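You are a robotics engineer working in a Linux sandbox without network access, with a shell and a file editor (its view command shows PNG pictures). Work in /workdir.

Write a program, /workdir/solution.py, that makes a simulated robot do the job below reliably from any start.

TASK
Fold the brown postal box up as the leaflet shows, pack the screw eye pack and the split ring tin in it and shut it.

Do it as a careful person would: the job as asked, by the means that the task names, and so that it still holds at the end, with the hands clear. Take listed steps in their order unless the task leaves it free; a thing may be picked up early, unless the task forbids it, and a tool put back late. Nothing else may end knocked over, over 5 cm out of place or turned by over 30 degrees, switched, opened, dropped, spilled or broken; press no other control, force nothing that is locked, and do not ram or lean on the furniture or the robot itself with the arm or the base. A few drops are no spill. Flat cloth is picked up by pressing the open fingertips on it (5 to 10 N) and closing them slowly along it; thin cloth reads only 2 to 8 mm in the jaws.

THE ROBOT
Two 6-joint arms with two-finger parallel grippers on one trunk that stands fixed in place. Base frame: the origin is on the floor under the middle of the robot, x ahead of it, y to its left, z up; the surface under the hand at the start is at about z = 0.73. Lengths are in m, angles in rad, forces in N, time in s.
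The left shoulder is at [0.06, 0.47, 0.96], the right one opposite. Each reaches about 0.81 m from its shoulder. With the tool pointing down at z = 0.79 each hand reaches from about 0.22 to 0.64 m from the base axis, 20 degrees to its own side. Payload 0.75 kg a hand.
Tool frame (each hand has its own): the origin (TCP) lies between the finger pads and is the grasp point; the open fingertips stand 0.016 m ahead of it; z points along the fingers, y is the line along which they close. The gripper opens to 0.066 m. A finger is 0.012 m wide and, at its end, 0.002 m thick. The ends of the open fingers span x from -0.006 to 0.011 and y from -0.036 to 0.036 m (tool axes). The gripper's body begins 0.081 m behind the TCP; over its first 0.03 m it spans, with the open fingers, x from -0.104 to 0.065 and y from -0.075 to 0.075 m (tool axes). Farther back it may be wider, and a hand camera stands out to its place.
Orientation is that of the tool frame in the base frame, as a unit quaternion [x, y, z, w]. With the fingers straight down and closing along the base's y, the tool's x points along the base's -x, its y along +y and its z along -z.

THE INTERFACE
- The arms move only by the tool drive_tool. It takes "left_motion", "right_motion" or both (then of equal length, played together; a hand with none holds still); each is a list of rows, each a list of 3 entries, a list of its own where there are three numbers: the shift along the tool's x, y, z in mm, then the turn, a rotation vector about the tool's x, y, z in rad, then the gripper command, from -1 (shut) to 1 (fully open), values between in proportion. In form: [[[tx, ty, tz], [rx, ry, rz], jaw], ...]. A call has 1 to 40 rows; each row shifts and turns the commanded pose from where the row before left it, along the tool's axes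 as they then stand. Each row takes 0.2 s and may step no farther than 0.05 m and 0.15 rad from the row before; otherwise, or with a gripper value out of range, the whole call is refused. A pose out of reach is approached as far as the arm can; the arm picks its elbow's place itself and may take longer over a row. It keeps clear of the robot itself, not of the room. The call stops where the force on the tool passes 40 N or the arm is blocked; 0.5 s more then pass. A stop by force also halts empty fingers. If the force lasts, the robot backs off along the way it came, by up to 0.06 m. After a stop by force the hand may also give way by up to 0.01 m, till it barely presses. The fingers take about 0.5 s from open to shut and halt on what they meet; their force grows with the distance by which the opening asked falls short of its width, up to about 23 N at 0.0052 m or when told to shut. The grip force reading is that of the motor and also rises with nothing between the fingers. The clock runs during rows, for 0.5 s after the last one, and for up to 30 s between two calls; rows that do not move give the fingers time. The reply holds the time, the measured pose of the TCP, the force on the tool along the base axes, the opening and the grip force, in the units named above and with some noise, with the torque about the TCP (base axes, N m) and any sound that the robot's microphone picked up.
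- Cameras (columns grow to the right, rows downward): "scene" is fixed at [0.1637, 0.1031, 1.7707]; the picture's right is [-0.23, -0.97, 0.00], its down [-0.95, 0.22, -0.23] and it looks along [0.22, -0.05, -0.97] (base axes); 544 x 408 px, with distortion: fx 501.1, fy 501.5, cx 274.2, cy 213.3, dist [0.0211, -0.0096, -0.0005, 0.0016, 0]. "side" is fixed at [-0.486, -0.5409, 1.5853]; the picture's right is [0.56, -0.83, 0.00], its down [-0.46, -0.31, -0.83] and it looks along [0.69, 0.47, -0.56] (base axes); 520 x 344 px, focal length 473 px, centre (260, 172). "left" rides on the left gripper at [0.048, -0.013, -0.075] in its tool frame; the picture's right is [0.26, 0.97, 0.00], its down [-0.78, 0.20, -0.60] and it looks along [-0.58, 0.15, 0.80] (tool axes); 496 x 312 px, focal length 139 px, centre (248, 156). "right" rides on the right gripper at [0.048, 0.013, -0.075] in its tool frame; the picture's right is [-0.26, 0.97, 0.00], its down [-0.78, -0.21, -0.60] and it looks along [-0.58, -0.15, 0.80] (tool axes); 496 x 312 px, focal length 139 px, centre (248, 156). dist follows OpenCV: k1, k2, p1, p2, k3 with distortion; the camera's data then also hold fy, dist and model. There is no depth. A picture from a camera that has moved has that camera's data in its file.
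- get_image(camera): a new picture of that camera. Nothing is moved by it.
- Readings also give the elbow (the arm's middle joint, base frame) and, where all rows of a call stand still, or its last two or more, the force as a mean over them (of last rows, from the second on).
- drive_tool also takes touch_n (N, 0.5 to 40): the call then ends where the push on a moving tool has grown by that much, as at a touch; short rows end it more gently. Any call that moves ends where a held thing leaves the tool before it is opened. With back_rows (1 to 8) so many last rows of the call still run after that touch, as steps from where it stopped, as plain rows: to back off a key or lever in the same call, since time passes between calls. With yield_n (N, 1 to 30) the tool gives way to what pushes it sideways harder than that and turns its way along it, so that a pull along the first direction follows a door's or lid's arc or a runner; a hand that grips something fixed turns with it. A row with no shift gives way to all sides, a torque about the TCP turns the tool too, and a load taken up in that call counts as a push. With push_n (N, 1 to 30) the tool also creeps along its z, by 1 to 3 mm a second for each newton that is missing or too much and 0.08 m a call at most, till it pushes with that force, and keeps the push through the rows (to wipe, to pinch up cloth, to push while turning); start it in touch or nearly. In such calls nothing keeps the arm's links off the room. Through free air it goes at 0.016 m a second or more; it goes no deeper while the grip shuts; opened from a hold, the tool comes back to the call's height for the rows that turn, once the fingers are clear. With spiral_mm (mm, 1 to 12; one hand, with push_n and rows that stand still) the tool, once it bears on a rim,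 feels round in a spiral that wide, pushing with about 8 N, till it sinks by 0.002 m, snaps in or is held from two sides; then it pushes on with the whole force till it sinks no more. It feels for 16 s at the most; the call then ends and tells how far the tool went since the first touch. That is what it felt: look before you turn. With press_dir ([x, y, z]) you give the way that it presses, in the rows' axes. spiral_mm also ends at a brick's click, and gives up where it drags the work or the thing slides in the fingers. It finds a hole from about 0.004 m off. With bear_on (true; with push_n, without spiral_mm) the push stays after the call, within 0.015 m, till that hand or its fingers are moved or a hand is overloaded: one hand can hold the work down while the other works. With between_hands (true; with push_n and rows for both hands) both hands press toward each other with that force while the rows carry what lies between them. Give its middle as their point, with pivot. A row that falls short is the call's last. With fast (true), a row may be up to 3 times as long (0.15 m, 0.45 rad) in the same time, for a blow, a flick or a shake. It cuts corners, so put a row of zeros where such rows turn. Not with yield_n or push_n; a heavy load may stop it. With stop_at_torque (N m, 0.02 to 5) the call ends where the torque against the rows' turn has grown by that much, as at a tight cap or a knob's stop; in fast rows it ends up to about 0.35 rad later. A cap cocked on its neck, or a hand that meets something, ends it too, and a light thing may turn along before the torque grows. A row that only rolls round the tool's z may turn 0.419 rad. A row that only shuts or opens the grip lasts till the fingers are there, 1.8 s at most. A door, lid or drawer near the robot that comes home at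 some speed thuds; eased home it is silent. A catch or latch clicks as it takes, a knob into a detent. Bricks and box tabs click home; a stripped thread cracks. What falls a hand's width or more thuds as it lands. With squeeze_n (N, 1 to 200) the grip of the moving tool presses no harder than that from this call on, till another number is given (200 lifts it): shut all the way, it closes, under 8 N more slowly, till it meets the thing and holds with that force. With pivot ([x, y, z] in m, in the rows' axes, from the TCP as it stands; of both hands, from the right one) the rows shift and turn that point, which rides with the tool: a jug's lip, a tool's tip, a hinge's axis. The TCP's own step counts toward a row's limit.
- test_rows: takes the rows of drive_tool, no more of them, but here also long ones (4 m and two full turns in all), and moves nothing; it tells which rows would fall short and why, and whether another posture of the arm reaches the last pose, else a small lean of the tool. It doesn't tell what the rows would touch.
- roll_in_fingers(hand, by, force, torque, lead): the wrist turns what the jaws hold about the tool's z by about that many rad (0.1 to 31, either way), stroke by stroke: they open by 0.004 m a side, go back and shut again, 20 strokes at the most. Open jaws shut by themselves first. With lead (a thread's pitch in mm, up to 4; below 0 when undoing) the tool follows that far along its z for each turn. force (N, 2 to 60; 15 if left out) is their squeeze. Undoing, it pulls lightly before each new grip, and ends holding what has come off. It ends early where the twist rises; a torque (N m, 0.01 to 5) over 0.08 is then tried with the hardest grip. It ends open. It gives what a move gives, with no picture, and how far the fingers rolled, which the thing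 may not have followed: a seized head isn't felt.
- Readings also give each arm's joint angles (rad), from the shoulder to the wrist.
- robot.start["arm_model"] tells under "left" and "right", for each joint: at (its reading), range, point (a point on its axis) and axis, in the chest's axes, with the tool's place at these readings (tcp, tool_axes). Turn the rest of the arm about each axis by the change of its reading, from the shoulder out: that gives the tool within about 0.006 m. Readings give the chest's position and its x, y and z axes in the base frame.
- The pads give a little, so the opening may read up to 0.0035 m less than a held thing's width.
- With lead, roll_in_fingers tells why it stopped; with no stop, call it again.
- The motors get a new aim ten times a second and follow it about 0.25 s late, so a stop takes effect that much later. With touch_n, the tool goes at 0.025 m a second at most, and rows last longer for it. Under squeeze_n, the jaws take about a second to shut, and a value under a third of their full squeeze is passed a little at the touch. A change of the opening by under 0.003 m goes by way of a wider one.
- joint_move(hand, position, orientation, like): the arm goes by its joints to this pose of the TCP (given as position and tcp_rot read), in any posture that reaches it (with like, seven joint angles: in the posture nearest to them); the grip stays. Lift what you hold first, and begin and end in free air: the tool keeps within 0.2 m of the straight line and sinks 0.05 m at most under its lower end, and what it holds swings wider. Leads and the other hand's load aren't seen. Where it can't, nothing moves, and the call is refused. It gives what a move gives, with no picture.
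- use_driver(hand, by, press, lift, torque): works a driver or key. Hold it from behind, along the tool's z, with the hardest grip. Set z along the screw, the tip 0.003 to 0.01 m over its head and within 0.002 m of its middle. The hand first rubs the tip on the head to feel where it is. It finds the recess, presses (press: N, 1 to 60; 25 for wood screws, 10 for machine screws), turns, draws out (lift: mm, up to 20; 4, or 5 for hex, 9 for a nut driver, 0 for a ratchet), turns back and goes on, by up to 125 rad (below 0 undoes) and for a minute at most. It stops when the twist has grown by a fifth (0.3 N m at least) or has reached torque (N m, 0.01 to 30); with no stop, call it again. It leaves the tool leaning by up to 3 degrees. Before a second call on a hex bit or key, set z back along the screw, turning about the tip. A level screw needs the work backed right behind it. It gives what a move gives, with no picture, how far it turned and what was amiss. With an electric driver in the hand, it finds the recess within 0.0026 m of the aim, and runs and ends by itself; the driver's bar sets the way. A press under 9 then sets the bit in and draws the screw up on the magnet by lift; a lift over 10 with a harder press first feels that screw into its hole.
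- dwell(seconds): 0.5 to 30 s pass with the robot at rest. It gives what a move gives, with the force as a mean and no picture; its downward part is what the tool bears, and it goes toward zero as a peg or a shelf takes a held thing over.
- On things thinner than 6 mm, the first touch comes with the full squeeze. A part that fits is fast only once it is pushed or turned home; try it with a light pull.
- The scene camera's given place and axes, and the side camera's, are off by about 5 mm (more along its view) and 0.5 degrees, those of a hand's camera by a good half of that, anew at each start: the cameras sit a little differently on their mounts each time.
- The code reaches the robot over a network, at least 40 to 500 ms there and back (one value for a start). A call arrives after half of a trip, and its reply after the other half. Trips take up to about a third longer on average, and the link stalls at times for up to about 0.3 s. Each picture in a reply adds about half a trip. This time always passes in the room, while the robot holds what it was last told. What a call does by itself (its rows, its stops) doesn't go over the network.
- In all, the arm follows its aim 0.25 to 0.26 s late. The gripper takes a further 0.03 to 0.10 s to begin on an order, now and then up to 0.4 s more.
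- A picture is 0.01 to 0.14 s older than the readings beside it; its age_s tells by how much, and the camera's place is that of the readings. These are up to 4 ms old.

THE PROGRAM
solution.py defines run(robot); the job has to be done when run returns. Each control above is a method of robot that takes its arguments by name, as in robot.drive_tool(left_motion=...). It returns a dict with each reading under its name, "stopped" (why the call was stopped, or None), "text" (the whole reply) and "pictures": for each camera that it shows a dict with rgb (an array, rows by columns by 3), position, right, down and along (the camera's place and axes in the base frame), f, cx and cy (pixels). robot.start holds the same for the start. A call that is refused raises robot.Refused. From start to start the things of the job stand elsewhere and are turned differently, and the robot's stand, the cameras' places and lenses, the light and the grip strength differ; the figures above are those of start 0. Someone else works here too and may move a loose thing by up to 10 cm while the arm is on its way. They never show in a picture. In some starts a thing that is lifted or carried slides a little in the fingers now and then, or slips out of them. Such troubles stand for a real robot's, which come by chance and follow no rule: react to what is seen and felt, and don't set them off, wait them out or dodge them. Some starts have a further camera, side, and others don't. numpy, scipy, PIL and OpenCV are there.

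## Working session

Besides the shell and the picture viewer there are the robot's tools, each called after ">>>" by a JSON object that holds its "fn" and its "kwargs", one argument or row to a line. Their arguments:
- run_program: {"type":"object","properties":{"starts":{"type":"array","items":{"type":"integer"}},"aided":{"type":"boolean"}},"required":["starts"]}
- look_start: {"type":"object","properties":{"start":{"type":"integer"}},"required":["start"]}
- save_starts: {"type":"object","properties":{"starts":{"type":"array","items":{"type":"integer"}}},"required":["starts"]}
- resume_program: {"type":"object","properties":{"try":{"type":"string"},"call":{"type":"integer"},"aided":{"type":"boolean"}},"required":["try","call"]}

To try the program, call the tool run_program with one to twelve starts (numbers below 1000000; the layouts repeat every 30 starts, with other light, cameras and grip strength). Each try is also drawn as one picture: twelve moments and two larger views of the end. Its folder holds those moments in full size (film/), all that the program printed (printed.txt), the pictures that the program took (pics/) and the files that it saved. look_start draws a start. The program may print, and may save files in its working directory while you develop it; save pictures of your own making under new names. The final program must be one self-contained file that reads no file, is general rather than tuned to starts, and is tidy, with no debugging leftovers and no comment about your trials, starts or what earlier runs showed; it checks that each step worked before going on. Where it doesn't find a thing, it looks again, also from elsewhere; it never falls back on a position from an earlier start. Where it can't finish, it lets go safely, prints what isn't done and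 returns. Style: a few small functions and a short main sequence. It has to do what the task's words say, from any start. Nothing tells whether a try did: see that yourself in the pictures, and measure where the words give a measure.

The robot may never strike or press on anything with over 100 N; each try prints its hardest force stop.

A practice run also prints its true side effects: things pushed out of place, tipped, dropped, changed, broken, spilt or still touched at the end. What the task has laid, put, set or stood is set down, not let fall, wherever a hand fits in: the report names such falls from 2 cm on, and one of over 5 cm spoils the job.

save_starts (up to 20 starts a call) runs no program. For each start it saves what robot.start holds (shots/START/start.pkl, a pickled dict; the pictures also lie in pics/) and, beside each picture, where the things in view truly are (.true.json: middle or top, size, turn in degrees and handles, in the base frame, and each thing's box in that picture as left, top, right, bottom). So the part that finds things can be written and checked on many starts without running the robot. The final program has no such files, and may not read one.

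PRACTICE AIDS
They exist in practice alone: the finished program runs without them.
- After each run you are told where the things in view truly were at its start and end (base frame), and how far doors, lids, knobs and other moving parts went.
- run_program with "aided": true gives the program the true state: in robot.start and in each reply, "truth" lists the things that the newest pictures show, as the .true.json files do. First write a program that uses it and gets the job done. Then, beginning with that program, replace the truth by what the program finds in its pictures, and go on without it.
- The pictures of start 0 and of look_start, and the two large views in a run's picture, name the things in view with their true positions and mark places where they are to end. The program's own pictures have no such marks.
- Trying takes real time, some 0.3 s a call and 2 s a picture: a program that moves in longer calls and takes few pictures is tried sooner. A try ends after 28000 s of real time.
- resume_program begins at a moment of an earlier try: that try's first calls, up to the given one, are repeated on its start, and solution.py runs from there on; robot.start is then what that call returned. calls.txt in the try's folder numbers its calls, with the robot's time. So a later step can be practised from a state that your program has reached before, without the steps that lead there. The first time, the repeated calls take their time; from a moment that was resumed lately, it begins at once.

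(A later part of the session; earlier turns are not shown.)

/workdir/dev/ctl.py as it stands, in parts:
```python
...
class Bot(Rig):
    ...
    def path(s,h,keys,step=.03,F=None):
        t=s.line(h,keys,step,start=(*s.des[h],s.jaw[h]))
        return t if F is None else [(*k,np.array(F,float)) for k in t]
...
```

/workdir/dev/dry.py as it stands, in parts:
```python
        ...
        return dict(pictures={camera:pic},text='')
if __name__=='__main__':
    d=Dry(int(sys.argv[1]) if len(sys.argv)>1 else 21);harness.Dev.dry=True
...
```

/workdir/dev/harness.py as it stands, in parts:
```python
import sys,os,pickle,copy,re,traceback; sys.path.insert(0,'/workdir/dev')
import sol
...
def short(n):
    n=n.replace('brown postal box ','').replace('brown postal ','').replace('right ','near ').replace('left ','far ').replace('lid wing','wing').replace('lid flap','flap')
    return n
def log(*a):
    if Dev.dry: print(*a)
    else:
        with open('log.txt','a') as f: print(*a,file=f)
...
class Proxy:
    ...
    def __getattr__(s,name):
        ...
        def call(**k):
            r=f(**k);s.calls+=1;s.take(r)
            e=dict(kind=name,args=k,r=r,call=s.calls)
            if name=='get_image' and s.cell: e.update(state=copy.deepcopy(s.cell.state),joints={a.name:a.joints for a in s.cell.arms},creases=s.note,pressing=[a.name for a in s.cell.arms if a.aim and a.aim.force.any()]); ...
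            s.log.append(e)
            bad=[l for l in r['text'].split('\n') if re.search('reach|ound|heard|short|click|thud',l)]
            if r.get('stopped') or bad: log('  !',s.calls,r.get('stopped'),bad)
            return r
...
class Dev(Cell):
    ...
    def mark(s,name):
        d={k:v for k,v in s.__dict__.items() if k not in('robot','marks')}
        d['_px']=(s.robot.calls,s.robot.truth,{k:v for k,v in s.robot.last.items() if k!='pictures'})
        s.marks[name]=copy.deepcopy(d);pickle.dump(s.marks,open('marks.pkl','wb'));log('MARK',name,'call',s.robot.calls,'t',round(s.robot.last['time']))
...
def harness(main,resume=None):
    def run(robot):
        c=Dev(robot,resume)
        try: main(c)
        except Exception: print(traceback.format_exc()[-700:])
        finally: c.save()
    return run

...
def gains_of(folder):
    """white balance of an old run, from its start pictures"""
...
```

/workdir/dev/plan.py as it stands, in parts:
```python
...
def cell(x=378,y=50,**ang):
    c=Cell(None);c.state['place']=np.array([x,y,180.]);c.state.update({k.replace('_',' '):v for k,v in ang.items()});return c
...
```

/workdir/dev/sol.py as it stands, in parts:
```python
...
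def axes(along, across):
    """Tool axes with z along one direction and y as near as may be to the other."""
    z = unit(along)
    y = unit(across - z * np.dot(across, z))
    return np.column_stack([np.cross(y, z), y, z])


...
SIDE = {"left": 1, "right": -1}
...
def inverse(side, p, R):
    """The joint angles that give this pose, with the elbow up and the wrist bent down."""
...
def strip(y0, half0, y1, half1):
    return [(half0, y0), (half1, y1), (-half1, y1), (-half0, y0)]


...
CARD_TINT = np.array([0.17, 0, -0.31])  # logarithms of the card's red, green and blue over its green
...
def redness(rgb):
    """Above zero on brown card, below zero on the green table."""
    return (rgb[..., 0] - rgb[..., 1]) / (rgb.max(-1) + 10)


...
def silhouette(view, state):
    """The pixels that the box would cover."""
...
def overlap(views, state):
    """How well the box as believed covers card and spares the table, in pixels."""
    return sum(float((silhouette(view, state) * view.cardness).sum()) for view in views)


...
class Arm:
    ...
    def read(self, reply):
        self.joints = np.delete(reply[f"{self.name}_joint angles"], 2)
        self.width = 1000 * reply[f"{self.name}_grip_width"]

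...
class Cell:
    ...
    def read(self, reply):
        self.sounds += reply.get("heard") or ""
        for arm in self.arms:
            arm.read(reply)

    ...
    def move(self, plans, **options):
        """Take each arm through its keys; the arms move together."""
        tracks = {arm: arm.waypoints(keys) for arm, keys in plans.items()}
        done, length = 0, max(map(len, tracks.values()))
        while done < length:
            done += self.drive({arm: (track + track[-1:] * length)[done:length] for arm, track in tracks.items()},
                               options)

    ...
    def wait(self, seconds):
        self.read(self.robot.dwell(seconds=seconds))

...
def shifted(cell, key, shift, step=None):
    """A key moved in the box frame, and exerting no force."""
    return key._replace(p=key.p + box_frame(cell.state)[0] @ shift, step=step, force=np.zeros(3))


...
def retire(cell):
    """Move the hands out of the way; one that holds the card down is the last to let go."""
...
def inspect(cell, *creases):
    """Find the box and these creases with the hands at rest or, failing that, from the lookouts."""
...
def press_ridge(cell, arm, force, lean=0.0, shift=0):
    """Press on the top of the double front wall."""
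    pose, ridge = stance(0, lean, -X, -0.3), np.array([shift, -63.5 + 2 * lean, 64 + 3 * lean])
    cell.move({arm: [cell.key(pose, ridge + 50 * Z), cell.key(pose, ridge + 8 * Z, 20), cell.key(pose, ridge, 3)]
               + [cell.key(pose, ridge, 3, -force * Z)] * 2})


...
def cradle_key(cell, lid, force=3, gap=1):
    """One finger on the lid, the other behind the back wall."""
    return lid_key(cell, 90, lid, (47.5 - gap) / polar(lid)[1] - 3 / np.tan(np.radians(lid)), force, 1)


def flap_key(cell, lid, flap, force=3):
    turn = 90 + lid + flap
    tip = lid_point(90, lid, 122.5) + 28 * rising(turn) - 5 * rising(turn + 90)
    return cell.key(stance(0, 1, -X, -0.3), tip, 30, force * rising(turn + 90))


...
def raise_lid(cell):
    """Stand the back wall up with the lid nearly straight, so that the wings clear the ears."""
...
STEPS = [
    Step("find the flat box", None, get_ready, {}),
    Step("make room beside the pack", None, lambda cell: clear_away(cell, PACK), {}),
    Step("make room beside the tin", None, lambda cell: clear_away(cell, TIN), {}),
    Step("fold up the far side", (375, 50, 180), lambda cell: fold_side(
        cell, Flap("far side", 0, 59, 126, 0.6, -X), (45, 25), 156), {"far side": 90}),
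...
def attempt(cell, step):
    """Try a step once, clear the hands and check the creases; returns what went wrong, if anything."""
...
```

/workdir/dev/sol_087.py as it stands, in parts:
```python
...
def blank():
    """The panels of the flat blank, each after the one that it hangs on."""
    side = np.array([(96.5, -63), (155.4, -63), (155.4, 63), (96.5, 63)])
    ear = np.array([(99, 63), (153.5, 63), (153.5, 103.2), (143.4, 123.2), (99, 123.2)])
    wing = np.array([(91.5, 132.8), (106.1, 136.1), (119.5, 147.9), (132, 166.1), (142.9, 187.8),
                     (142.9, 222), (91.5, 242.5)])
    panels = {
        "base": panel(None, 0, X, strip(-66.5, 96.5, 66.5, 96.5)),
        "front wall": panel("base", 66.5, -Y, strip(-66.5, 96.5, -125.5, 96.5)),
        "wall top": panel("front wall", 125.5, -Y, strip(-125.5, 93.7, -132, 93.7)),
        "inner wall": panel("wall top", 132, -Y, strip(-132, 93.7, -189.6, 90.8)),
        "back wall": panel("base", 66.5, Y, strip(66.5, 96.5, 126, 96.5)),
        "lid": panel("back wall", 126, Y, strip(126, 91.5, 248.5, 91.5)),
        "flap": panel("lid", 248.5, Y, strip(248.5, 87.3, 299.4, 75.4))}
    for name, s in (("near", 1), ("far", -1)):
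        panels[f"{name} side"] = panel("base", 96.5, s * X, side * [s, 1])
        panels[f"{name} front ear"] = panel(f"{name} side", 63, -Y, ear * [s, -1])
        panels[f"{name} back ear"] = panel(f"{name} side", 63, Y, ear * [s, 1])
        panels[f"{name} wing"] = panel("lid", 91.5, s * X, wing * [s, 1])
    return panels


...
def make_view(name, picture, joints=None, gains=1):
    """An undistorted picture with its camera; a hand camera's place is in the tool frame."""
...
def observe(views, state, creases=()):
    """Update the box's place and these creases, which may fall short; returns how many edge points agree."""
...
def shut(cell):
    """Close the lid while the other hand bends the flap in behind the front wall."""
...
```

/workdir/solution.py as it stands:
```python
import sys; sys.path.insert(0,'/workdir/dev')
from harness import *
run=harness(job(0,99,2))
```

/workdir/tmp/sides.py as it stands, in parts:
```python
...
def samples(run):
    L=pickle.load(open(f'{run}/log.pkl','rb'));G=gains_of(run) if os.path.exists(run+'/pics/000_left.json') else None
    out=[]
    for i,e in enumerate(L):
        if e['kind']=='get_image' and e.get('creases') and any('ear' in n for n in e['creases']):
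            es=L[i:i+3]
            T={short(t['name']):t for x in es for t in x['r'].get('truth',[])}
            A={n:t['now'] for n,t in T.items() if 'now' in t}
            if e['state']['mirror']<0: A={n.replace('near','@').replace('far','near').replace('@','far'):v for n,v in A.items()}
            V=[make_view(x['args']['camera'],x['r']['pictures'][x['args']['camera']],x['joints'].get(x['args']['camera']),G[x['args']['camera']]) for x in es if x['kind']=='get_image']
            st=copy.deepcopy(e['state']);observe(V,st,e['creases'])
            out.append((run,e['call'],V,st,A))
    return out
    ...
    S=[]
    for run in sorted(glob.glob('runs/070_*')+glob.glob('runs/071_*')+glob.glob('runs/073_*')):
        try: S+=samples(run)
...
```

```bash
cd /workdir; cp dev/sol_087.py solution.py; tail -8 runs/088_start155/log.txt; tail -6 runs/088_start159/log.txt; cat > tmp/shut.py <<'E'
import sys,pickle,glob,re,copy,os; sys.path.insert(0,'/workdir/dev')
from harness import *
def samples(run):
    L=pickle.load(open(f'{run}/log.pkl','rb'));G=gains_of(run) if os.path.exists(run+'/pics/000_left.json') else None
    out=[]
    for i,e in enumerate(L):
        if e['kind']=='get_image' and e.get('creases') and 'lid' in e['creases']:
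            es=L[i:i+3]
            T={short(t['name']):t for x in es for t in x['r'].get('truth',[])}
            A={n:t['now'] for n,t in T.items() if 'now' in t}
            if e['state']['mirror']<0: A={n.replace('near','@').replace('far','near').replace('@','far'):v for n,v in A.items()}
            V=[make_view(x['args']['camera'],x['r']['pictures'][x['args']['camera']],x['joints'].get(x['args']['camera']),G[x['args']['camera']] if G else 1) for x in es if x['kind']=='get_image']
            b=T.get('box');tp=np.r_[np.array(b['centre'][:2])*1000,b['yaw']] if b else None
            out.append((run,e['call'],V,copy.deepcopy(e['state']),A,tp))
    return out
if __name__=='__main__':
    S=[]
    for run in sorted(glob.glob('runs/05[5-9]_*')+glob.glob('runs/06*')+glob.glob('runs/070_*')+glob.glob('runs/071_*')+glob.glob('runs/088_*')):
        if not os.path.exists(run+'/log.pkl'): continue
        try: S+=samples(run)
        except Exception as x: print(run,repr(x))
    pickle.dump(S,open('/tmp/shut.pkl','wb'));print(len(S))
    for run,call,V,st,A,tp in S:
        s=dict(st);n=observe(V,s,('back wall','lid','flap'))
        print(run[5:],call,n,[round(s[k]) for k in('back wall','lid','flap')],[round(A.get(k,-99)) for k in('back wall','lid','flap')],(s['place']-tp+180)%360-180 if tp is not None else None)
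E
time python3 tmp/shut.py
```

```text
  look 493 [364.   9. 181.] off [ 0.1  4.5 -0.7] 
MARK 15 call 493 t 939
[15] shut the lid
  look 516 [365.   8. 181.] off [ 0.8  3.5 -1.1] bw=88/89 lid=95/80 flap=85/-58 nbe=90 fbe=90
  TROUBLE the lid stands at 80 degrees, the flap stands at -58 degrees
[15] shut the lid
  look 534 [365.   7. 181.] off [ 0.3  2.8 -1.2] bw=88/89 lid=95/80 flap=85/-58
  TROUBLE the lid stands at 80 degrees, the flap stands at -58 degrees
  look 495 [365.   8. 181.] off [-0.1  1.9  0. ] 
MARK 15 call 495 t 941
[15] shut the lid
  look 519 [367.   7. 182.] off [ 0.1  0.6 -0.7] bw=88/89 lid=95/91 flap=85/88 nbe=90 fbe=90
MARK 16 call 519 t 1008
END bw=88 fbe=90 ffe=90 fs=90 farwing=96 flap=85 fw=90 iw=89 lid=95 nbe=90 nfe=90 ns=90 nearwing=94 wt=90
37
058_start21 460 572 [89, 91, 88] [88, 95, 85] [-5.3 -4.  -0.9]
058_start25 445 508 [48, 52, 17] [50, 50, 44] [-1.3  5.  -0. ]
058_start25 456 473 [48, 52, 15] [50, 50, 44] [-1.7  4.6 -0.3]
058_start25 475 527 [49, 50, 12] [-99, 51, 43] [-1.5  5.1  0.5]
058_start3 477 325 [89, 91, 88] [88, 95, 85] [ 2.6 -0.1 -0.2]
058_start8 480 720 [89, 91, 88] [88, 95, 85] [ 3.4 -2.1  0.3]
063_start25 463 662 [89, 91, 88] [88, 95, 85] [-1.   2.7 -0.2]
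064_start25 449 472 [49, 53, 18] [51, 51, 54] [-1.7  4.8  0.3]
064_start25 474 660 [89, 91, 88] [88, 95, 85] [-0.8  2.8  0.1]
065_start39 457 356 [89, 91, 88] [88, 95, 85] [ 5.4 -1.1  0.4]
065_start41 433 520 [89, 91, 88] [88, 95, 85] [-7.3 -3.5  0.4]
065_start58 424 685 [89, 91, 88] [88, 95, 85] [ 3.7 -1.1 -1. ]
070_start61 493 600 [89, 91, 88] [88, 95, 85] [3.2 2.  0.1]
070_start62 466 559 [89, 91, 88] [88, 95, 85] [-1.1  4.   0.5]
070_start69 523 576 [89, 91, 88] [88, 95, 85] [ 1.8 -0.2  0.9]
070_start70 474 552 [89, 91, 88] [88, 95, 85] [5.3 4.  0.7]
070_start72 504 597 [89, 91, 88] [88, 95, 85] [-2.2 -2.3 -0. ]
070_start73 500 556 [89, 91, 88] [88, 95, 85] [-1.9  2.9  1. ]
070_start75 444 592 [89, 91, 88] [88, 95, 85] [-2.2 -1.3 -1.1]
070_start76 501 587 [89, 91, 88] [88, 95, 85] [2.7 1.4 0.4]
070_start79 510 498 [89, 91, 88] [88, 95, 85] [3.6 0.3 0.9]
070_start88 479 577 [89, 91, 88] [88, 95, 85] [ 5.1 -0.9  0.2]
071_start101 501 660 [89, 91, 88] [88, 95, 85] [-5.4  0.2  0.5]
071_start104 510 457 [89, 91, 88] [88, 95, 85] [ 6.6 -1.2 -0.1]
071_start107 560 548 [89, 91, 88] [88, 95, 85] [ 7.6 -5.2 -0.7]
071_start108 535 652 [89, 91, 88] [88, 95, 85] [2.2 3.3 0.3]
071_start110 523 585 [89, 91, 88] [88, 95, 85] [ 0.7  1.6 -0.4]
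071_start112 524 612 [89, 91, 88] [88, 95, 85] [ 3.1  0.3 -0.1]
071_start113 499 540 [89, 91, 88] [88, 95, 85] [-4.5 -2.3 -0.4]
071_start114 509 615 [89, 91, 88] [88, 95, 85] [6.5 3.3 0.6]
071_start116 507 479 [89, 91, 88] [88, 95, 85] [-4.6 -3.1 -0.1]
071_start93 488 484 [89, 91, 88] [88, 95, 85] [-1.  -1.   0.2]
071_start95 546 492 [89, 91, 88] [88, 95, 85] [4.9 0.1 0.3]
071_start98 478 584 [89, 91, 88] [88, 95, 85] [ 1.1 -0.5  0.4]
088_start155 514 416 [89, 80, -58] [88, 95, 85] [0.7 3.5 1.1]
088_start155 532 485 [89, 80, -58] [88, 95, 85] [0.2 2.9 1.2]
088_start159 517 491 [89, 91, 88] [88, 95, 85] [0.  0.6 0.7]
real	0m43.054s
user	0m40.378s
sys	0m2.310s
```

```bash
cd /workdir; cat > tmp/shut2.py <<'E'
import sys,pickle; sys.path.insert(0,'/workdir/dev')
from harness import *
S=pickle.load(open('/tmp/shut.pkl','rb'))
rows=[]
for run,call,V,st,A,tp in S:
    if '088' not in run or call==532: continue
    s=dict(st);observe(V,s,('back wall','lid','flap'))
    s0=dict(st);observe(V,s0,())
    print({k:round(v) for k,v in st.items() if np.ndim(v)==0})
    print([overlap([v],s) for v in V],[overlap([v],s0) for v in V])
    for ss in (s,s0):
        row=[]
        for v in V:
            im=np.uint8(np.clip(np.dstack([(v.cardness+1)*127]*3),0,255)).copy()
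            m=np.uint8(silhouette(v,ss));cs,_=cv2.findContours(m,cv2.RETR_LIST,cv2.CHAIN_APPROX_NONE);cv2.drawContours(im,cs,-1,(0,0,255),1)
            row.append(np.pad(im,((0,408-im.shape[0]),(0,0),(0,0))))
        rows.append(np.hstack(row))
cv2.imwrite('tmp/shut2.png',np.vstack(rows))
E
python3 tmp/shut2.py
```

```text
{'front wall': 90, 'wall top': 85, 'inner wall': 95, 'back wall': 89, 'lid': 91, 'flap': 88, 'near side': 84, 'near front ear': 69, 'near back ear': 87, 'near wing': 96, 'far side': 90, 'far front ear': 87, 'far back ear': 87, 'far wing': 96, 'mirror': 1}
[4379.828125, 5378.14208984375, 10513.0498046875] [4356.7099609375, 5849.8974609375, 8077.595703125]
{'front wall': 90, 'wall top': 85, 'inner wall': 95, 'back wall': 89, 'lid': 91, 'flap': 88, 'near side': 90, 'near front ear': 87, 'near back ear': 87, 'near wing': 96, 'far side': 90, 'far front ear': 87, 'far back ear': 87, 'far wing': 96, 'mirror': 1}
[4907.611328125, 6065.1171875, 6475.80859375] [4907.611328125, 6065.1171875, 6475.80859375]
```

View /workdir/tmp/shut2.png

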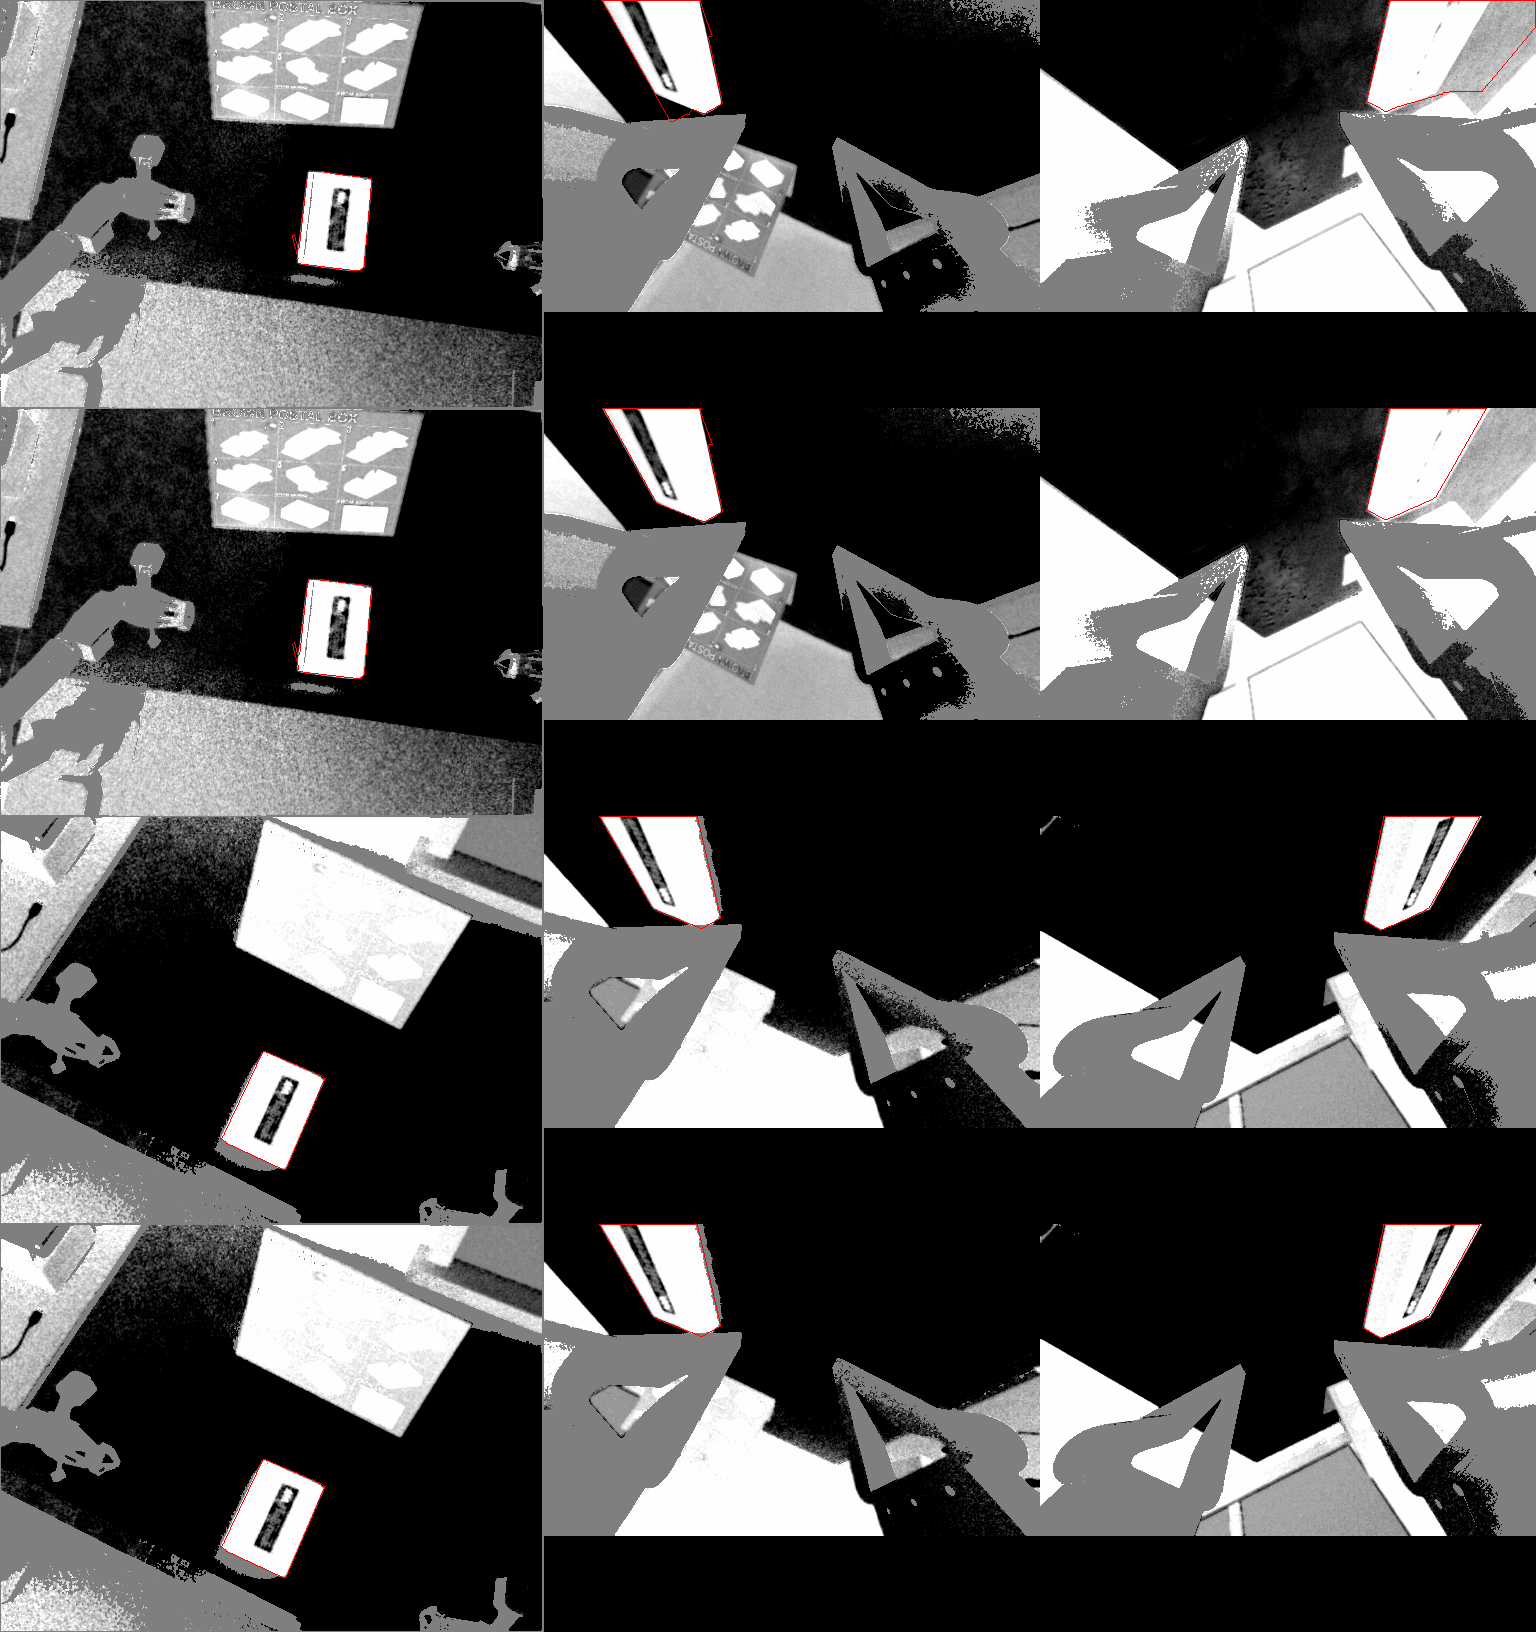

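```bash
cd /workdir; cat > solution.py <<'E'
import sys; sys.path.insert(0,'/workdir/dev')
from harness import *
import sol
SHUT={"back wall": 89, "lid": 91, "flap": 88}
def check(c):
    retire(c); c.state.update(SHUT); inspect(c,*SHUT)
def partial(cell,last,bend=True):
    front, back = cell.front, cell.back
    press_ridge(cell, front, 20, 1)
    raise_lid(cell)
    before = flap_key(cell, 54, 60)
    cell.move({front: [shifted(cell, key, shift, step) for key, shift, step in (
        (front.aim, [0, 0, 0], None), (front.aim, [0, -30, 10], 10), (front.aim, [0, -50, 50], 20),
        (before, [0, -30, 20], 20), (before, [0, -5, 10], 20))]})
    lids = np.linspace(54, 74, 8)
    if bend:
        cell.move({front: [flap_key(cell, 54, flap, force) for flap, force in np.linspace((60, 0), (114, 3), 8)]})
        cell.move({front: [flap_key(cell, lid, 114) for lid in lids], back: [cradle_key(cell, lid) for lid in lids]})
    cell.move({front: [shifted(cell, front.aim, [0, -15, 3], 5), shifted(cell, front.aim, [0, -50, 40], 20)]})
    cell.move({back: [cradle_key(cell, lid, 4 if bend else 2) for lid in np.linspace(74 if bend else 54,last,6)]})
    cell.wait(3)
    cell.move({back: [shifted(cell, back.aim, shift, step) for shift, step in (
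        ([0, 0, 0], None), ([0, 8, 8], 2), ([0, 60, 100], 15))]})
def main(c):
    for last,bend in((66,False),(74,True),(78,True),(83,True)):
        try: partial(c,last,bend)
        except Failed as e: log('F',e)
        check(c)
    log(attempt(c,STEPS[-1]))
def run(robot):
    import os
    return harness(main,(open('/workdir/tmp/which.txt').read().strip(),15))(robot)
E
echo 088_start155 > tmp/which.txt; grep "MARK 15" runs/088_start15*/log.txt
```

```text
runs/088_start155/log.txt:MARK 15 call 493 t 939
runs/088_start159/log.txt:MARK 15 call 495 t 941
```

>>> {"fn": "resume_program", "kwargs": {
  "try": "088_start155",
  "call": 493,
  "aided": true
}}

```text
start 155: the program ran to its end; ended at 1161 s after 88 calls; force stops 0; side effects: none; picture: runs/089_start155/film.png
truly, at the start (base frame, m): brown postal box middle [0.357, 0.07, 0.731], turned 168.0 degrees; screw eye pack middle [0.509, 0.51, 0.738], turned 95.0 degrees; brown postal box inside top [0.357, 0.068, 0.733], turned 168.0 degrees; split ring tin middle [0.529, -0.199, 0.738], turned -164.0 degrees; brown postal box inner wall middle [0.39, 0.228, 0.731], turned to -0.0 degrees (shut 90.0, open 0.0); brown postal box wall top middle [0.383, 0.196, 0.731], turned to -0.0 degrees (shut 90.0, open 0.0); brown postal box front wall middle [0.377, 0.164, 0.731], turned to -0.0 degrees (shut 90.0, open 0.0); brown postal box right front ear middle [0.253, 0.186, 0.731], turned to -0.0 degrees (shut 90.0, open 0.0); brown postal box left front ear middle [0.499, 0.135, 0.731], turned to -0.0 degrees (shut 90.0, open 0.0); brown postal box right side middle [0.234, 0.095, 0.731], turned to -0.0 degrees (shut 90.0, open 0.0); brown postal box left side middle [0.481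, 0.044, 0.731], turned to -0.0 degrees (shut 90.0, open 0.0); postal box leaflet middle [0.686, 0.106, 0.863], turned -85.0 degrees; brown postal box back wall middle [0.338, -0.025, 0.731], turned to -0.0 degrees (shut 90.0, open 0.0); brown postal box right back ear middle [0.215, 0.005, 0.731], turned to 0.0 degrees (shut 90.0, open 0.0); brown postal box left back ear middle [0.462, -0.047, 0.731], turned to 0.0 degrees (shut 90.0, open 0.0)
truly, at the end (base frame, m): brown postal box middle [0.374, 0.011, 0.731], turned 179.0 degrees; screw eye pack middle [0.406, 0.007, 0.741], turned 89.0 degrees; brown postal box inside top [0.374, 0.01, 0.733], turned 179.0 degrees; split ring tin middle [0.339, 0.005, 0.741], turned -105.0 degrees; brown postal box wall top middle [0.375, 0.075, 0.79], turned to 94.2 degrees (shut 90.0, open 0.0); brown postal box right front ear middle [0.308, 0.076, 0.761], turned to 89.6 degrees (shut 90.0, open 0.0); brown postal box front wall middle [0.375, 0.078, 0.761], turned to 89.6 degrees (shut 90.0, open 0.0); brown postal box inner wall middle [0.375, 0.071, 0.761], turned to 85.1 degrees (shut 90.0, open 0.0); brown postal box lid flap middle [0.375, 0.067, 0.759], turned to 84.8 degrees (shut 90.0, open 0.0); brown postal box back wall middle [0.372, -0.056, 0.761], turned to 88.0 degrees (shut 90.0, open 0.0); brown postal box left front ear middle [0.442, 0.073, 0.761], turned to 89.6 degrees (shut 90.0, open 0.0); brown postal box left back ear middle [0.439, -0.053, 0.761], turned to 89.5 degrees (shut 90.0, open 0.0); brown postal box lid middle [0.374, 0.004, 0.787], turned to 94.9 degrees (shut 90.0, open 0.0); brown postal box right side middle [0.277, 0.013, 0.761], turned to 90.0 degrees (shut 90.0, open 0.0);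 brown postal box right lid wing middle [0.282, 0.008, 0.766], turned to 91.9 degrees (shut 90.0, open 0.0); brown postal box left lid wing middle [0.463, 0.005, 0.766], turned to 95.5 degrees (shut 90.0, open 0.0)
truly, parts that move: brown postal box inner wall turns from 90 (shut) to 0 (open) degrees: -0 at the start, -0 to 103.5 on the way, 85.1 at the end; brown postal box wall top turns from 90 (shut) to 0 (open) degrees: -0 at the start, -0.1 to 97.5 on the way, 94.2 at the end; brown postal box front wall turns from 90 (shut) to 0 (open) degrees: -0 at the start, -0 to 90.4 on the way, 89.6 at the end; brown postal box right front ear turns from 90 (shut) to 0 (open) degrees: -0 at the start, -69.3 to 155.5 on the way, 89.6 at the end; brown postal box left front ear turns from 90 (shut) to 0 (open) degrees: -0 at the start, -68 to 153.5 on the way, 89.6 at the end; brown postal box right side turns from 90 (shut) to 0 (open) degrees: -0 at the start, -0 to 158.6 on the way, 90 at the end; brown postal box left side turns from 90 (shut) to 0 (open) degrees: -0 at the start, -0 to 158.6 on the way, 90 at the end; brown postal box back wall turns from 90 (shut) to 0 (open) degrees: -0 at the start, -0.3 to 90.4 on the way, 88 at the end
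```

```bash
cd /workdir; cat runs/089_start155/log.txt; cp solution.py tmp/partial_harness.py; cp dev/sol_087.py solution.py
```

```text
  look 512 [364.  11. 180.] off [ 0.4  5.3 -0.4] bw=48/43 lid=34/40 flap=64/19
  look 529 [365.  12. 180.] off [-0.   6.2 -0.2] bw=87/84 lid=79/91 flap=96/-64 nbe=89
  look 546 [370.  16. 180.] off [-0.1  5.3 -0.6] wt=94 iw=85 bw=86/71 lid=72/79 flap=94/9
  look 563 [373.  17. 179.] off [-0.1  5.9 -0.2] bw=88/77 lid=87/79 flap=92/-22
  look 581 [373.  18. 179.] off [-0.7  7.1  0.2] bw=88/83 lid=95/73 flap=85/-32
the lid stands at 73 degrees, the flap stands at -32 degrees
```

```bash
cd /workdir; cat > tmp/shut3.py <<'E'
import sys,pickle,json,glob; sys.path.insert(0,'/workdir/dev'); sys.path.insert(0,'/workdir/tmp')
from harness import *
import shut as sh
from PIL import Image
S=pickle.load(open('/tmp/shut.pkl','rb'))
S=[s for s in S if '089' not in s[0] and '087' not in s[0]]
G=gains_of('runs/088_start155');print({k:v.round(3).tolist() for k,v in G.items()})
sh.gains_of=lambda run:G
sh.os=type('o',(),{'path':type('p',(),{'exists':staticmethod(lambda f:True)})})
S+=sh.samples('runs/089_start155')
# unaided pictures of 087 with the calibration of 088
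for n in (155,159):
    G=gains_of(f'runs/087_start{n}')
    base=[s for s in S if s[0]==f'runs/088_start{n}'][0]
    for f in sorted(glob.glob(f'runs/087_start{n}/pics/*_scene.png'))[-4:]:
        k=int(f.split('/')[-1][:3]);V=[]
        for i,cam in enumerate(('scene','left','right')):
            p=f'runs/087_start{n}/pics/{k+i:03d}_{cam}';pic=json.load(open(p+'.json'));pic['rgb']=np.array(Image.open(p+'.png').convert('RGB'))
            q=None
            if cam!='scene':
                v0=make_view(cam,pic,None);F=np.column_stack([pic[a] for a in('right','down','along')])
                u,_,vt=np.linalg.svd(F@v0.axes.T);R=u@vt;q=inverse(SIDE[cam],1000*np.array(pic['position'])-R@v0.origin,R)
            V.append(make_view(cam,pic,q,G[cam]))
        print(n,k,[(1000*(a.joints-b.joints)).round() for a,b in zip(V[1:],base[2][1:])])
        S.append((f'runs/087_start{n}',k,V,dict(base[3]),base[4],None))
pickle.dump(S,open('/tmp/shut.pkl','wb'))
for run,call,V,st,A,tp in S:
    s=dict(st);observe(V,s,())
    out=[]
    for v in V:
        m=silhouette(v,s);band=cv2.dilate(m,np.ones((41,41)))-cv2.dilate(m,np.ones((9,9)));r=redness(v.rgb);ok=v.rgb.max(-1)>45
        out.append('card %.2f %.2f table %.2f %.2f'%(*np.percentile(r[(m>0)&ok],[30,60]),*np.percentile(r[(band>0)&ok],[50,80])))
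    print(run[5:],call,round(A.get('lid',0)),' | '.join(out))
E
time python3 tmp/shut3.py
```

```text
{'scene': [0.98, 1.0, 1.036], 'left': [0.988, 1.0, 1.058], 'right': [1.174, 1.0, 0.852]}
155 522 [array([  5.,  -4.,  16.,  -3., -13.,  10.]), array([ 5., -2., -7., -1.,  2.,  3.])]
155 540 [array([ 3., -2., 12., -7., -9., 13.]), array([  6.,   1., -10.,  -2.,   7.,  -2.])]
155 558 [array([  8.,  -2.,  15.,   3., -14.,   5.]), array([ 2.,  5., -8., -1.,  1.,  2.])]
155 576 [array([  7.,  -2.,  12.,  -1., -13.,  12.]), array([  1.,   4., -11.,  -6.,   1.,   6.])]
159 550 [array([ 3., -2.,  8., -3., -1.,  7.]), array([ 2.,  4., -2., -5.,  2.,  9.])]
159 568 [array([-3., -4., 12.,  1., -2., -4.]), array([ 4.,  5.,  1., -7., -7., 17.])]
159 586 [array([  1.,  -6.,  15.,   2., -11.,   2.]), array([ 0.,  3., -1., -1., -0.,  6.])]
159 604 [array([ 1., -3., 11.,  1., -4., -4.]), array([ -6.,   8.,   2.,  11.,  -5., -11.])]
058_start21 460 95 card 0.14 0.18 table -0.14 -0.12 | card 0.17 0.19 table -0.18 -0.15 | card 0.13 0.17 table -0.14 -0.12
058_start25 445 50 card 0.14 0.18 table -0.12 -0.09 | card 0.22 0.25 table -0.11 0.26 | card 0.08 0.13 table 0.12 0.14
058_start25 456 50 card 0.14 0.18 table -0.12 -0.10 | card 0.22 0.25 table -0.10 0.26 | card 0.11 0.13 table 0.12 0.14
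058_start25 475 51 card 0.16 0.18 table -0.11 -0.09 | card 0.22 0.25 table -0.10 0.27 | card 0.12 0.15 table 0.14 0.16
058_start3 477 95 card 0.16 0.19 table -0.14 -0.12 | card 0.17 0.19 table -0.15 -0.14 | card 0.12 0.16 table -0.14 -0.12
058_start8 480 95 card 0.16 0.19 table -0.14 -0.13 | card 0.17 0.19 table -0.15 -0.14 | card 0.14 0.17 table -0.14 -0.12
063_start25 463 95 card 0.16 0.20 table -0.10 -0.08 | card 0.21 0.23 table -0.13 -0.08 | card 0.14 0.18 table -0.09 -0.06
064_start25 449 51 card 0.18 0.20 table -0.09 -0.06 | card 0.25 0.28 table -0.07 0.30 | card 0.01 0.16 table 0.15 0.17
064_start25 474 95 card 0.16 0.20 table -0.10 -0.08 | card 0.21 0.23 table -0.13 -0.08 | card 0.14 0.18 table -0.09 -0.06
065_start39 457 95 card 0.15 0.18 table -0.15 -0.13 | card 0.17 0.19 table -0.15 -0.13 | card 0.15 0.16 table -0.13 -0.11
065_start41 433 95 card 0.12 0.14 table -0.19 -0.17 | card 0.15 0.18 table -0.18 -0.15 | card 0.11 0.14 table -0.13 -0.08
065_start58 424 95 card 0.17 0.20 table -0.13 -0.12 | card 0.19 0.21 table -0.16 -0.12 | card 0.14 0.18 table -0.13 -0.11
070_start61 493 95 card 0.13 0.17 table -0.15 -0.13 | card 0.16 0.18 table -0.18 -0.14 | card 0.11 0.16 table -0.14 -0.12
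070_start62 466 95 card 0.14 0.18 table -0.15 -0.13 | card 0.18 0.20 table -0.18 -0.13 | card 0.12 0.17 table -0.13 -0.11
070_start69 523 95 card 0.15 0.18 table -0.15 -0.13 | card 0.15 0.17 table -0.18 -0.15 | card 0.10 0.15 table -0.12 -0.09
070_start70 474 95 card 0.15 0.18 table -0.16 -0.14 | card 0.17 0.19 table -0.16 -0.14 | card 0.14 0.17 table -0.14 -0.12
070_start72 504 95 card 0.15 0.18 table -0.16 -0.15 | card 0.16 0.19 table -0.17 -0.16 | card 0.11 0.16 table -0.15 -0.13
070_start73 500 95 card 0.12 0.15 table -0.17 -0.15 | card 0.13 0.17 table -0.21 -0.16 | card 0.07 0.13 table -0.16 -0.13
070_start75 444 95 card 0.13 0.17 table -0.16 -0.14 | card 0.16 0.18 table -0.18 -0.15 | card 0.11 0.15 table -0.15 -0.09
070_start76 501 95 card 0.18 0.20 table -0.11 -0.07 | card 0.18 0.21 table -0.18 -0.12 | card 0.12 0.19 table -0.06 -0.04
070_start79 510 95 card 0.17 0.20 table -0.13 -0.11 | card 0.20 0.22 table -0.15 -0.11 | card 0.15 0.19 table -0.11 -0.09
070_start88 479 95 card 0.15 0.20 table -0.15 -0.13 | card 0.18 0.21 table -0.17 -0.14 | card 0.10 0.16 table -0.14 -0.12
071_start101 501 95 card 0.14 0.18 table -0.16 -0.14 | card 0.17 0.19 table -0.18 -0.16 | card 0.10 0.15 table -0.15 -0.13
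071_start104 510 95 card 0.16 0.19 table -0.15 -0.13 | card 0.16 0.20 table -0.17 -0.14 | card 0.10 0.15 table -0.15 -0.12
071_start107 560 95 card 0.19 0.23 table -0.09 -0.02 | card 0.21 0.25 table -0.15 -0.09 | card 0.15 0.20 table -0.04 -0.01
071_start108 535 95 card 0.15 0.18 table -0.15 -0.13 | card 0.16 0.18 table -0.18 -0.15 | card 0.11 0.16 table -0.14 -0.12
071_start110 523 95 card 0.17 0.20 table -0.14 -0.12 | card 0.18 0.20 table -0.16 -0.13 | card 0.13 0.17 table -0.12 -0.09
071_start112 524 95 card 0.16 0.19 table -0.13 -0.11 | card 0.18 0.20 table -0.14 -0.12 | card 0.14 0.17 table -0.12 -0.09
071_start113 499 95 card 0.15 0.19 table -0.13 -0.11 | card 0.18 0.21 table -0.15 -0.13 | card 0.12 0.17 table -0.12 -0.10
071_start114 509 95 card 0.16 0.18 table -0.16 -0.14 | card 0.16 0.18 table -0.19 -0.15 | card 0.10 0.15 table -0.14 -0.12
071_start116 507 95 card 0.16 0.19 table -0.15 -0.13 | card 0.18 0.20 table -0.17 -0.13 | card 0.13 0.16 table -0.11 -0.04
071_start93 488 95 card 0.15 0.19 table -0.15 -0.13 | card 0.17 0.19 table -0.18 -0.15 | card 0.09 0.17 table -0.14 -0.12
071_start95 546 95 card 0.15 0.18 table -0.16 -0.14 | card 0.17 0.19 table -0.18 -0.14 | card 0.12 0.16 table -0.14 -0.11
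071_start98 478 95 card 0.16 0.20 table -0.14 -0.11 | card 0.17 0.20 table -0.19 -0.14 | card 0.08 0.16 table -0.11 -0.08
088_start155 514 95 card 0.14 0.17 table -0.12 -0.09 | card 0.13 0.17 table -0.21 -0.14 | card 0.21 0.27 table 0.06 0.08
088_start155 532 95 card 0.14 0.17 table -0.12 -0.09 | card 0.13 0.17 table -0.21 -0.14 | card 0.21 0.27 table 0.06 0.08
088_start159 517 95 card 0.14 0.17 table -0.16 -0.15 | card 0.15 0.17 table -0.16 -0.14 | card 0.13 0.15 table -0.13 -0.11
089_start155 510 34 card 0.17 0.22 table -0.09 0.12 | card 0.19 0.25 table -0.13 0.25 | card 0.21 0.23 table 0.23 0.24
089_start155 527 79 card 0.14 0.17 table -0.12 -0.09 | card 0.15 0.25 table -0.21 -0.14 | card 0.20 0.24 table 0.07 0.28
089_start155 544 72 card 0.14 0.17 table -0.11 -0.09 | card 0.24 0.25 table -0.21 -0.13 | card 0.19 0.23 table 0.22 0.30
089_start155 561 87 card 0.14 0.17 table -0.11 -0.09 | card 0.13 0.24 table -0.21 -0.14 | card 0.21 0.26 table 0.06 0.09
089_start155 579 95 card 0.14 0.17 table -0.11 -0.09 | card 0.13 0.17 table -0.21 -0.14 | card 0.22 0.28 table 0.06 0.08
087_start155 522 95 card 0.14 0.17 table -0.12 -0.09 | card 0.13 0.17 table -0.21 -0.14 | card 0.21 0.27 table 0.06 0.08
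087_start155 540 95 card 0.14 0.17 table -0.12 -0.09 | card 0.13 0.17 table -0.21 -0.14 | card 0.21 0.27 table 0.06 0.08
087_start155 558 95 card 0.14 0.17 table -0.12 -0.09 | card 0.13 0.17 table -0.21 -0.14 | card 0.21 0.27 table 0.06 0.08
087_start155 576 95 card 0.14 0.17 table -0.12 -0.09 | card 0.13 0.17 table -0.21 -0.14 | card 0.21 0.28 table 0.06 0.08
087_start159 550 95 card 0.14 0.17 table -0.16 -0.15 | card 0.15 0.17 table -0.16 -0.14 | card 0.13 0.15 table -0.13 -0.10
087_start159 568 95 card 0.14 0.17 table -0.16 -0.15 | card 0.15 0.17 table -0.16 -0.14 | card 0.13 0.15 table -0.13 -0.11
087_start159 586 95 card 0.14 0.17 table -0.16 -0.15 | card 0.15 0.17 table -0.16 -0.14 | card 0.12 0.15 table -0.13 -0.11
087_start159 604 95 card 0.14 0.17 table -0.16 -0.15 | card 0.15 0.17 table -0.16 -0.14 | card 0.12 0.15 table -0.13 -0.11
real	0m22.949s
user	0m21.648s
sys	0m1.145s
```

```bash
cd /workdir; cat > tmp/wb.py <<'E'
import sys,pickle,json,glob,os; sys.path.insert(0,'/workdir/dev')
from harness import *
out={}
for run in sorted(glob.glob('runs/070_*')+glob.glob('runs/071_*')+glob.glob('runs/088_*')+glob.glob('runs/065_*')):
    L=pickle.load(open(f'{run}/log.pkl','rb'));G=gains_of(run)
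    I=[e for e in L if e['kind']=='get_image']
    if len(I)<14: continue
    cams=[e['args']['camera'] for e in I[:12]]
    if cams!=['scene']+['left']*5+['right']*5+['scene']: print(run,cams);continue
    st=I[11]['state']
    out[run]=(G,st,[(e['args']['camera'],e['r']['pictures'][e['args']['camera']],e['joints'].get(e['args']['camera'])) for e in I[:14]])
pickle.dump(out,open('/tmp/wb.pkl','wb'))
E
python3 tmp/wb.py; cat > tmp/wb2.py <<'E'
import sys,pickle,json,glob,os; sys.path.insert(0,'/workdir/dev')
from harness import *
np.set_printoptions(precision=0,suppress=True,linewidth=250)
D=pickle.load(open('/tmp/wb.pkl','rb'))
for run,(G,st,P) in D.items():
    line=run[5:].ljust(13)
    for cam in('scene','left','right'):
        V=[make_view(c,p,q) for c,p,q in P[:11] if c==cam];T=[];per=[]
        for v in V:
            col=v.rgb[(cv2.erode(silhouette(v,st),np.ones((5,5)))>0)&(v.rgb.max(-1)>60)]+1;t=np.log(col/col[:,1:2]);T.append(t);per.append(np.median(t,0))
        t=np.vstack(T)
        line+=f" | {(100*np.log(G[cam]))[[0,2]]} {(100*(CARD_TINT-np.median(t,0)))[[0,2]]}"+(f" {100*(CARD_TINT[0]-np.array(per)[:,0])}" if cam!='scene' else '')
    print(line)
E
python3 tmp/wb2.py
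```

```text
065_start30   | [0. 6.] [-1.  7.] | [-4.  5.] [-6.  9.] [-5. -6. -5. -6. -5.] | [4. 4.] [5. 4.] [4. 5. 4. 5. 4.]
065_start31   | [-7.  4.] [-7.  4.] | [-3. -0.] [-5.  2.] [-2. -6. -3. -5. -5.] | [-6.  1.] [-2. -1.] [-3. -3. -3. -1. -1.]
065_start32   | [ 9. -5.] [ 8. -4.] | [ 4. -2.] [-2.  3.] [ 1. -2.  1. -3. -2.] | [14. -8.] [ 16. -10.] [14. 17. 14. 17. 17.]
065_start34   | [0. 1.] [-1.  2.] | [-5.  5.] [-7.  7.] [-5. -7. -6. -7. -7.] | [-0.  0.] [ 0. -0.] [-0.  0. -1.  1.  0.]
065_start35   | [-1.  5.] [-1.  5.] | [2. 4.] [0. 6.] [ 2. -1.  1. -0.  0.] | [4. 0.] [4. 0.] [4. 5. 3. 5. 5.]
065_start36   | [-2. -2.] [-3. -1.] | [-2.  3.] [-4.  6.] [-3. -5. -4. -5. -5.] | [ 3. -3.] [ 3. -4.] [3. 4. 2. 4. 4.]
065_start37   | [ 3. -8.] [ 2. -6.] | [-0. -6.] [-3. -4.] [-1. -3. -3. -3. -2.] | [ 2. -4.] [ 3. -5.] [3. 3. 3. 3. 3.]
065_start39   | [-3. -4.] [-3. -3.] | [-3. -3.] [-5. -0.] [-4. -6. -5. -6. -5.] | [ 0. -3.] [-0. -2.] [-0. -0. -0.  0.  0.]
065_start40   | [-8.  6.] [-7.  6.] | [-6.  5.] [-8.  7.] [-5. -9. -6. -9. -8.] | [-0.  2.] [1. 2.] [ 0.  0. -0.  1.  2.]
065_start41   | [-2.  5.] [1. 3.] | [ 4. -2.] [-1.  2.] [ 2. -2.  1. -2. -0.] | [ 4. -1.] [ 5. -2.] [5. 5. 5. 6. 6.]
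065_start44   | [-4.  6.] [-7.  9.] | [-9.  7.] [-11.  10.] [-10. -13. -10. -12. -11.] | [-13.   8.] [-12.   7.] [-12. -11. -13. -11. -12.]
065_start58   | [ 2. -4.] [ 1. -3.] | [-1. -2.] [-4.  2.] [-3. -4. -3. -5. -5.] | [ 1. -3.] [ 2. -4.] [1. 2. 1. 3. 2.]
070_start61   | [-2.  3.] [-3.  4.] | [-3.  2.] [-5.  4.] [-4. -6. -4. -5. -4.] | [-1. -1.] [-1. -0.] [-1. -0. -1.  0. -1.]
070_start62   | [1. 5.] [2. 4.] | [-0.  5.] [-3.  8.] [-2. -3. -2. -4. -4.] | [-2.  5.] [-1.  4.] [-2. -1. -2. -1. -1.]
070_start64   | [-7.  5.] [-7.  5.] | [-8.  8.] [-10.  10.] [ -8. -11.  -8. -10.  -9.] | [-1.  1.] [-1.  0.] [-1. -1. -2. -0. -1.]
070_start67   | [2. 1.] [1. 2.] | [1. 1.] [-2.  3.] [ 0. -3. -1. -3. -2.] | [1. 2.] [1. 2.] [1. 1. 1. 1. 2.]
070_start69   | [ 5. -8.] [ 3. -6.] | [ 4. -5.] [ 3. -4.] [4. 1. 3. 2. 3.] | [ 3. -8.] [ 3. -8.] [3. 3. 3. 4. 4.]
070_start70   | [ 3. -3.] [ 3. -3.] | [ 3. -1.] [1. 1.] [2. 0. 1. 0. 1.] | [ 3. -4.] [ 3. -3.] [3. 3. 3. 3. 3.]
070_start72   | [0. 2.] [-1.  3.] | [-3.  4.] [-4.  6.] [-4. -5. -4. -5. -4.] | [-2.  4.] [-2.  4.] [-3. -2. -3. -1. -2.]
070_start73   | [-2.  4.] [-2.  4.] | [-4.  7.] [-5.  9.] [-4. -6. -5. -6. -5.] | [-1.  1.] [ 1. -0.] [1. 1. 1. 2. 2.]
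070_start75   | [ 1. -2.] [-0. -1.] | [ 4. -6.] [ 2. -3.] [2. 1. 2. 1. 1.] | [ 1. -3.] [ 1. -2.] [-0.  1.  0.  2.  2.]
070_start76   | [ 3. -9.] [ 1. -7.] | [ 2. -6.] [-2. -1.] [-0. -2. -0. -2. -2.] | [ 10. -13.] [  9. -12.] [ 7.  9.  7.  9. 10.]
070_start79   | [-1.  4.] [-3.  6.] | [3. 1.] [-1.  6.] [ 0. -1.  1. -1. -1.] | [-3.  4.] [-0.  2.] [-3.  0. -2.  0.  0.]
070_start88   | [ 1. -2.] [-0. -1.] | [-8.  5.] [-9.  6.] [ -9.  -9.  -9.  -9. -10.] | [ 2. -1.] [ 3. -2.] [2. 3. 2. 3. 3.]
071_start101  | [-3.  8.] [-3.  8.] | [-6. 11.] [-8. 13.] [-6. -8. -7. -8. -8.] | [-8. 10.] [-7.  9.] [-7. -7. -7. -7. -7.]
071_start104  | [ 6. -8.] [ 5. -6.] | [ 1. -1.] [-0.  0.] [ 1. -1.  1. -1. -0.] | [ 8. -7.] [10. -8.] [10. 10.  9. 10. 11.]
071_start107  | [ 2. -7.] [ 3. -8.] | [ 4. -9.] [ 1. -6.] [3. 1. 3. 0. 2.] | [  9. -12.] [ 10. -13.] [ 8. 10.  9. 10. 10.]
071_start108  | [-4. 11.] [-5. 12.] | [-3.  8.] [-5. 10.] [-5. -6. -5. -5. -5.] | [-3. 10.] [-4. 11.] [-5. -3. -4. -2. -4.]
071_start110  | [-1. -0.] [-3.  1.] | [-4. -1.] [-6.  1.] [-5. -6. -5. -7. -7.] | [-2. -2.] [-1. -2.] [-2. -1. -2. -1. -1.]
071_start112  | [-3.  0.] [-4.  2.] | [-4. -0.] [-5.  2.] [-4. -5. -5. -6. -5.] | [-4.  1.] [-3.  1.] [-4. -3. -4. -3. -3.]
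071_start113  | [ 0. -1.] [-0. -1.] | [ 1. -2.] [-0. -0.] [ 1. -1. -0. -1. -1.] | [-5.  2.] [-5.  3.] [-5. -5. -5. -5. -5.]
071_start114  | [ 3. -3.] [ 2. -2.] | [-0. -0.] [-2.  2.] [-1. -2. -1. -2. -2.] | [ 3. -2.] [ 3. -2.] [2. 3. 2. 3. 3.]
071_start116  | [ 11. -11.] [ 10. -10.] | [12. -8.] [10. -6.] [11.  9. 11.  8.  9.] | [ 5. -4.] [ 6. -5.] [6. 6. 6. 7. 7.]
071_start93   | [ 2. -1.] [ 1. -0.] | [ 4. -2.] [ 3. -1.] [3. 2. 3. 3. 3.] | [ 3. -1.] [ 3. -2.] [3. 4. 2. 4. 4.]
071_start95   | [ 2. -4.] [ 1. -3.] | [-2.  0.] [-4.  3.] [-3. -5. -3. -5. -4.] | [-3.  1.] [-2. -0.] [-3. -2. -3. -2. -2.]
071_start98   | [ 5. -5.] [ 4. -4.] | [-1.  0.] [-2.  2.] [-1. -2. -1. -3. -3.] | [ 3. -4.] [ 4. -4.] [3. 4. 3. 5. 5.]
088_start155  | [-2.  4.] [-3.  5.] | [-1.  6.] [-3.  8.] [-0. -4. -1. -4. -3.] | [ 16. -16.] [2. 5.] [2. 2. 1. 4. 4.]
088_start159  | [ 4. -7.] [ 4. -7.] | [ 5. -9.] [ 5. -9.] [6. 4. 6. 4. 5.] | [  6. -10.] [  7. -10.] [6. 7. 6. 7. 7.]
```

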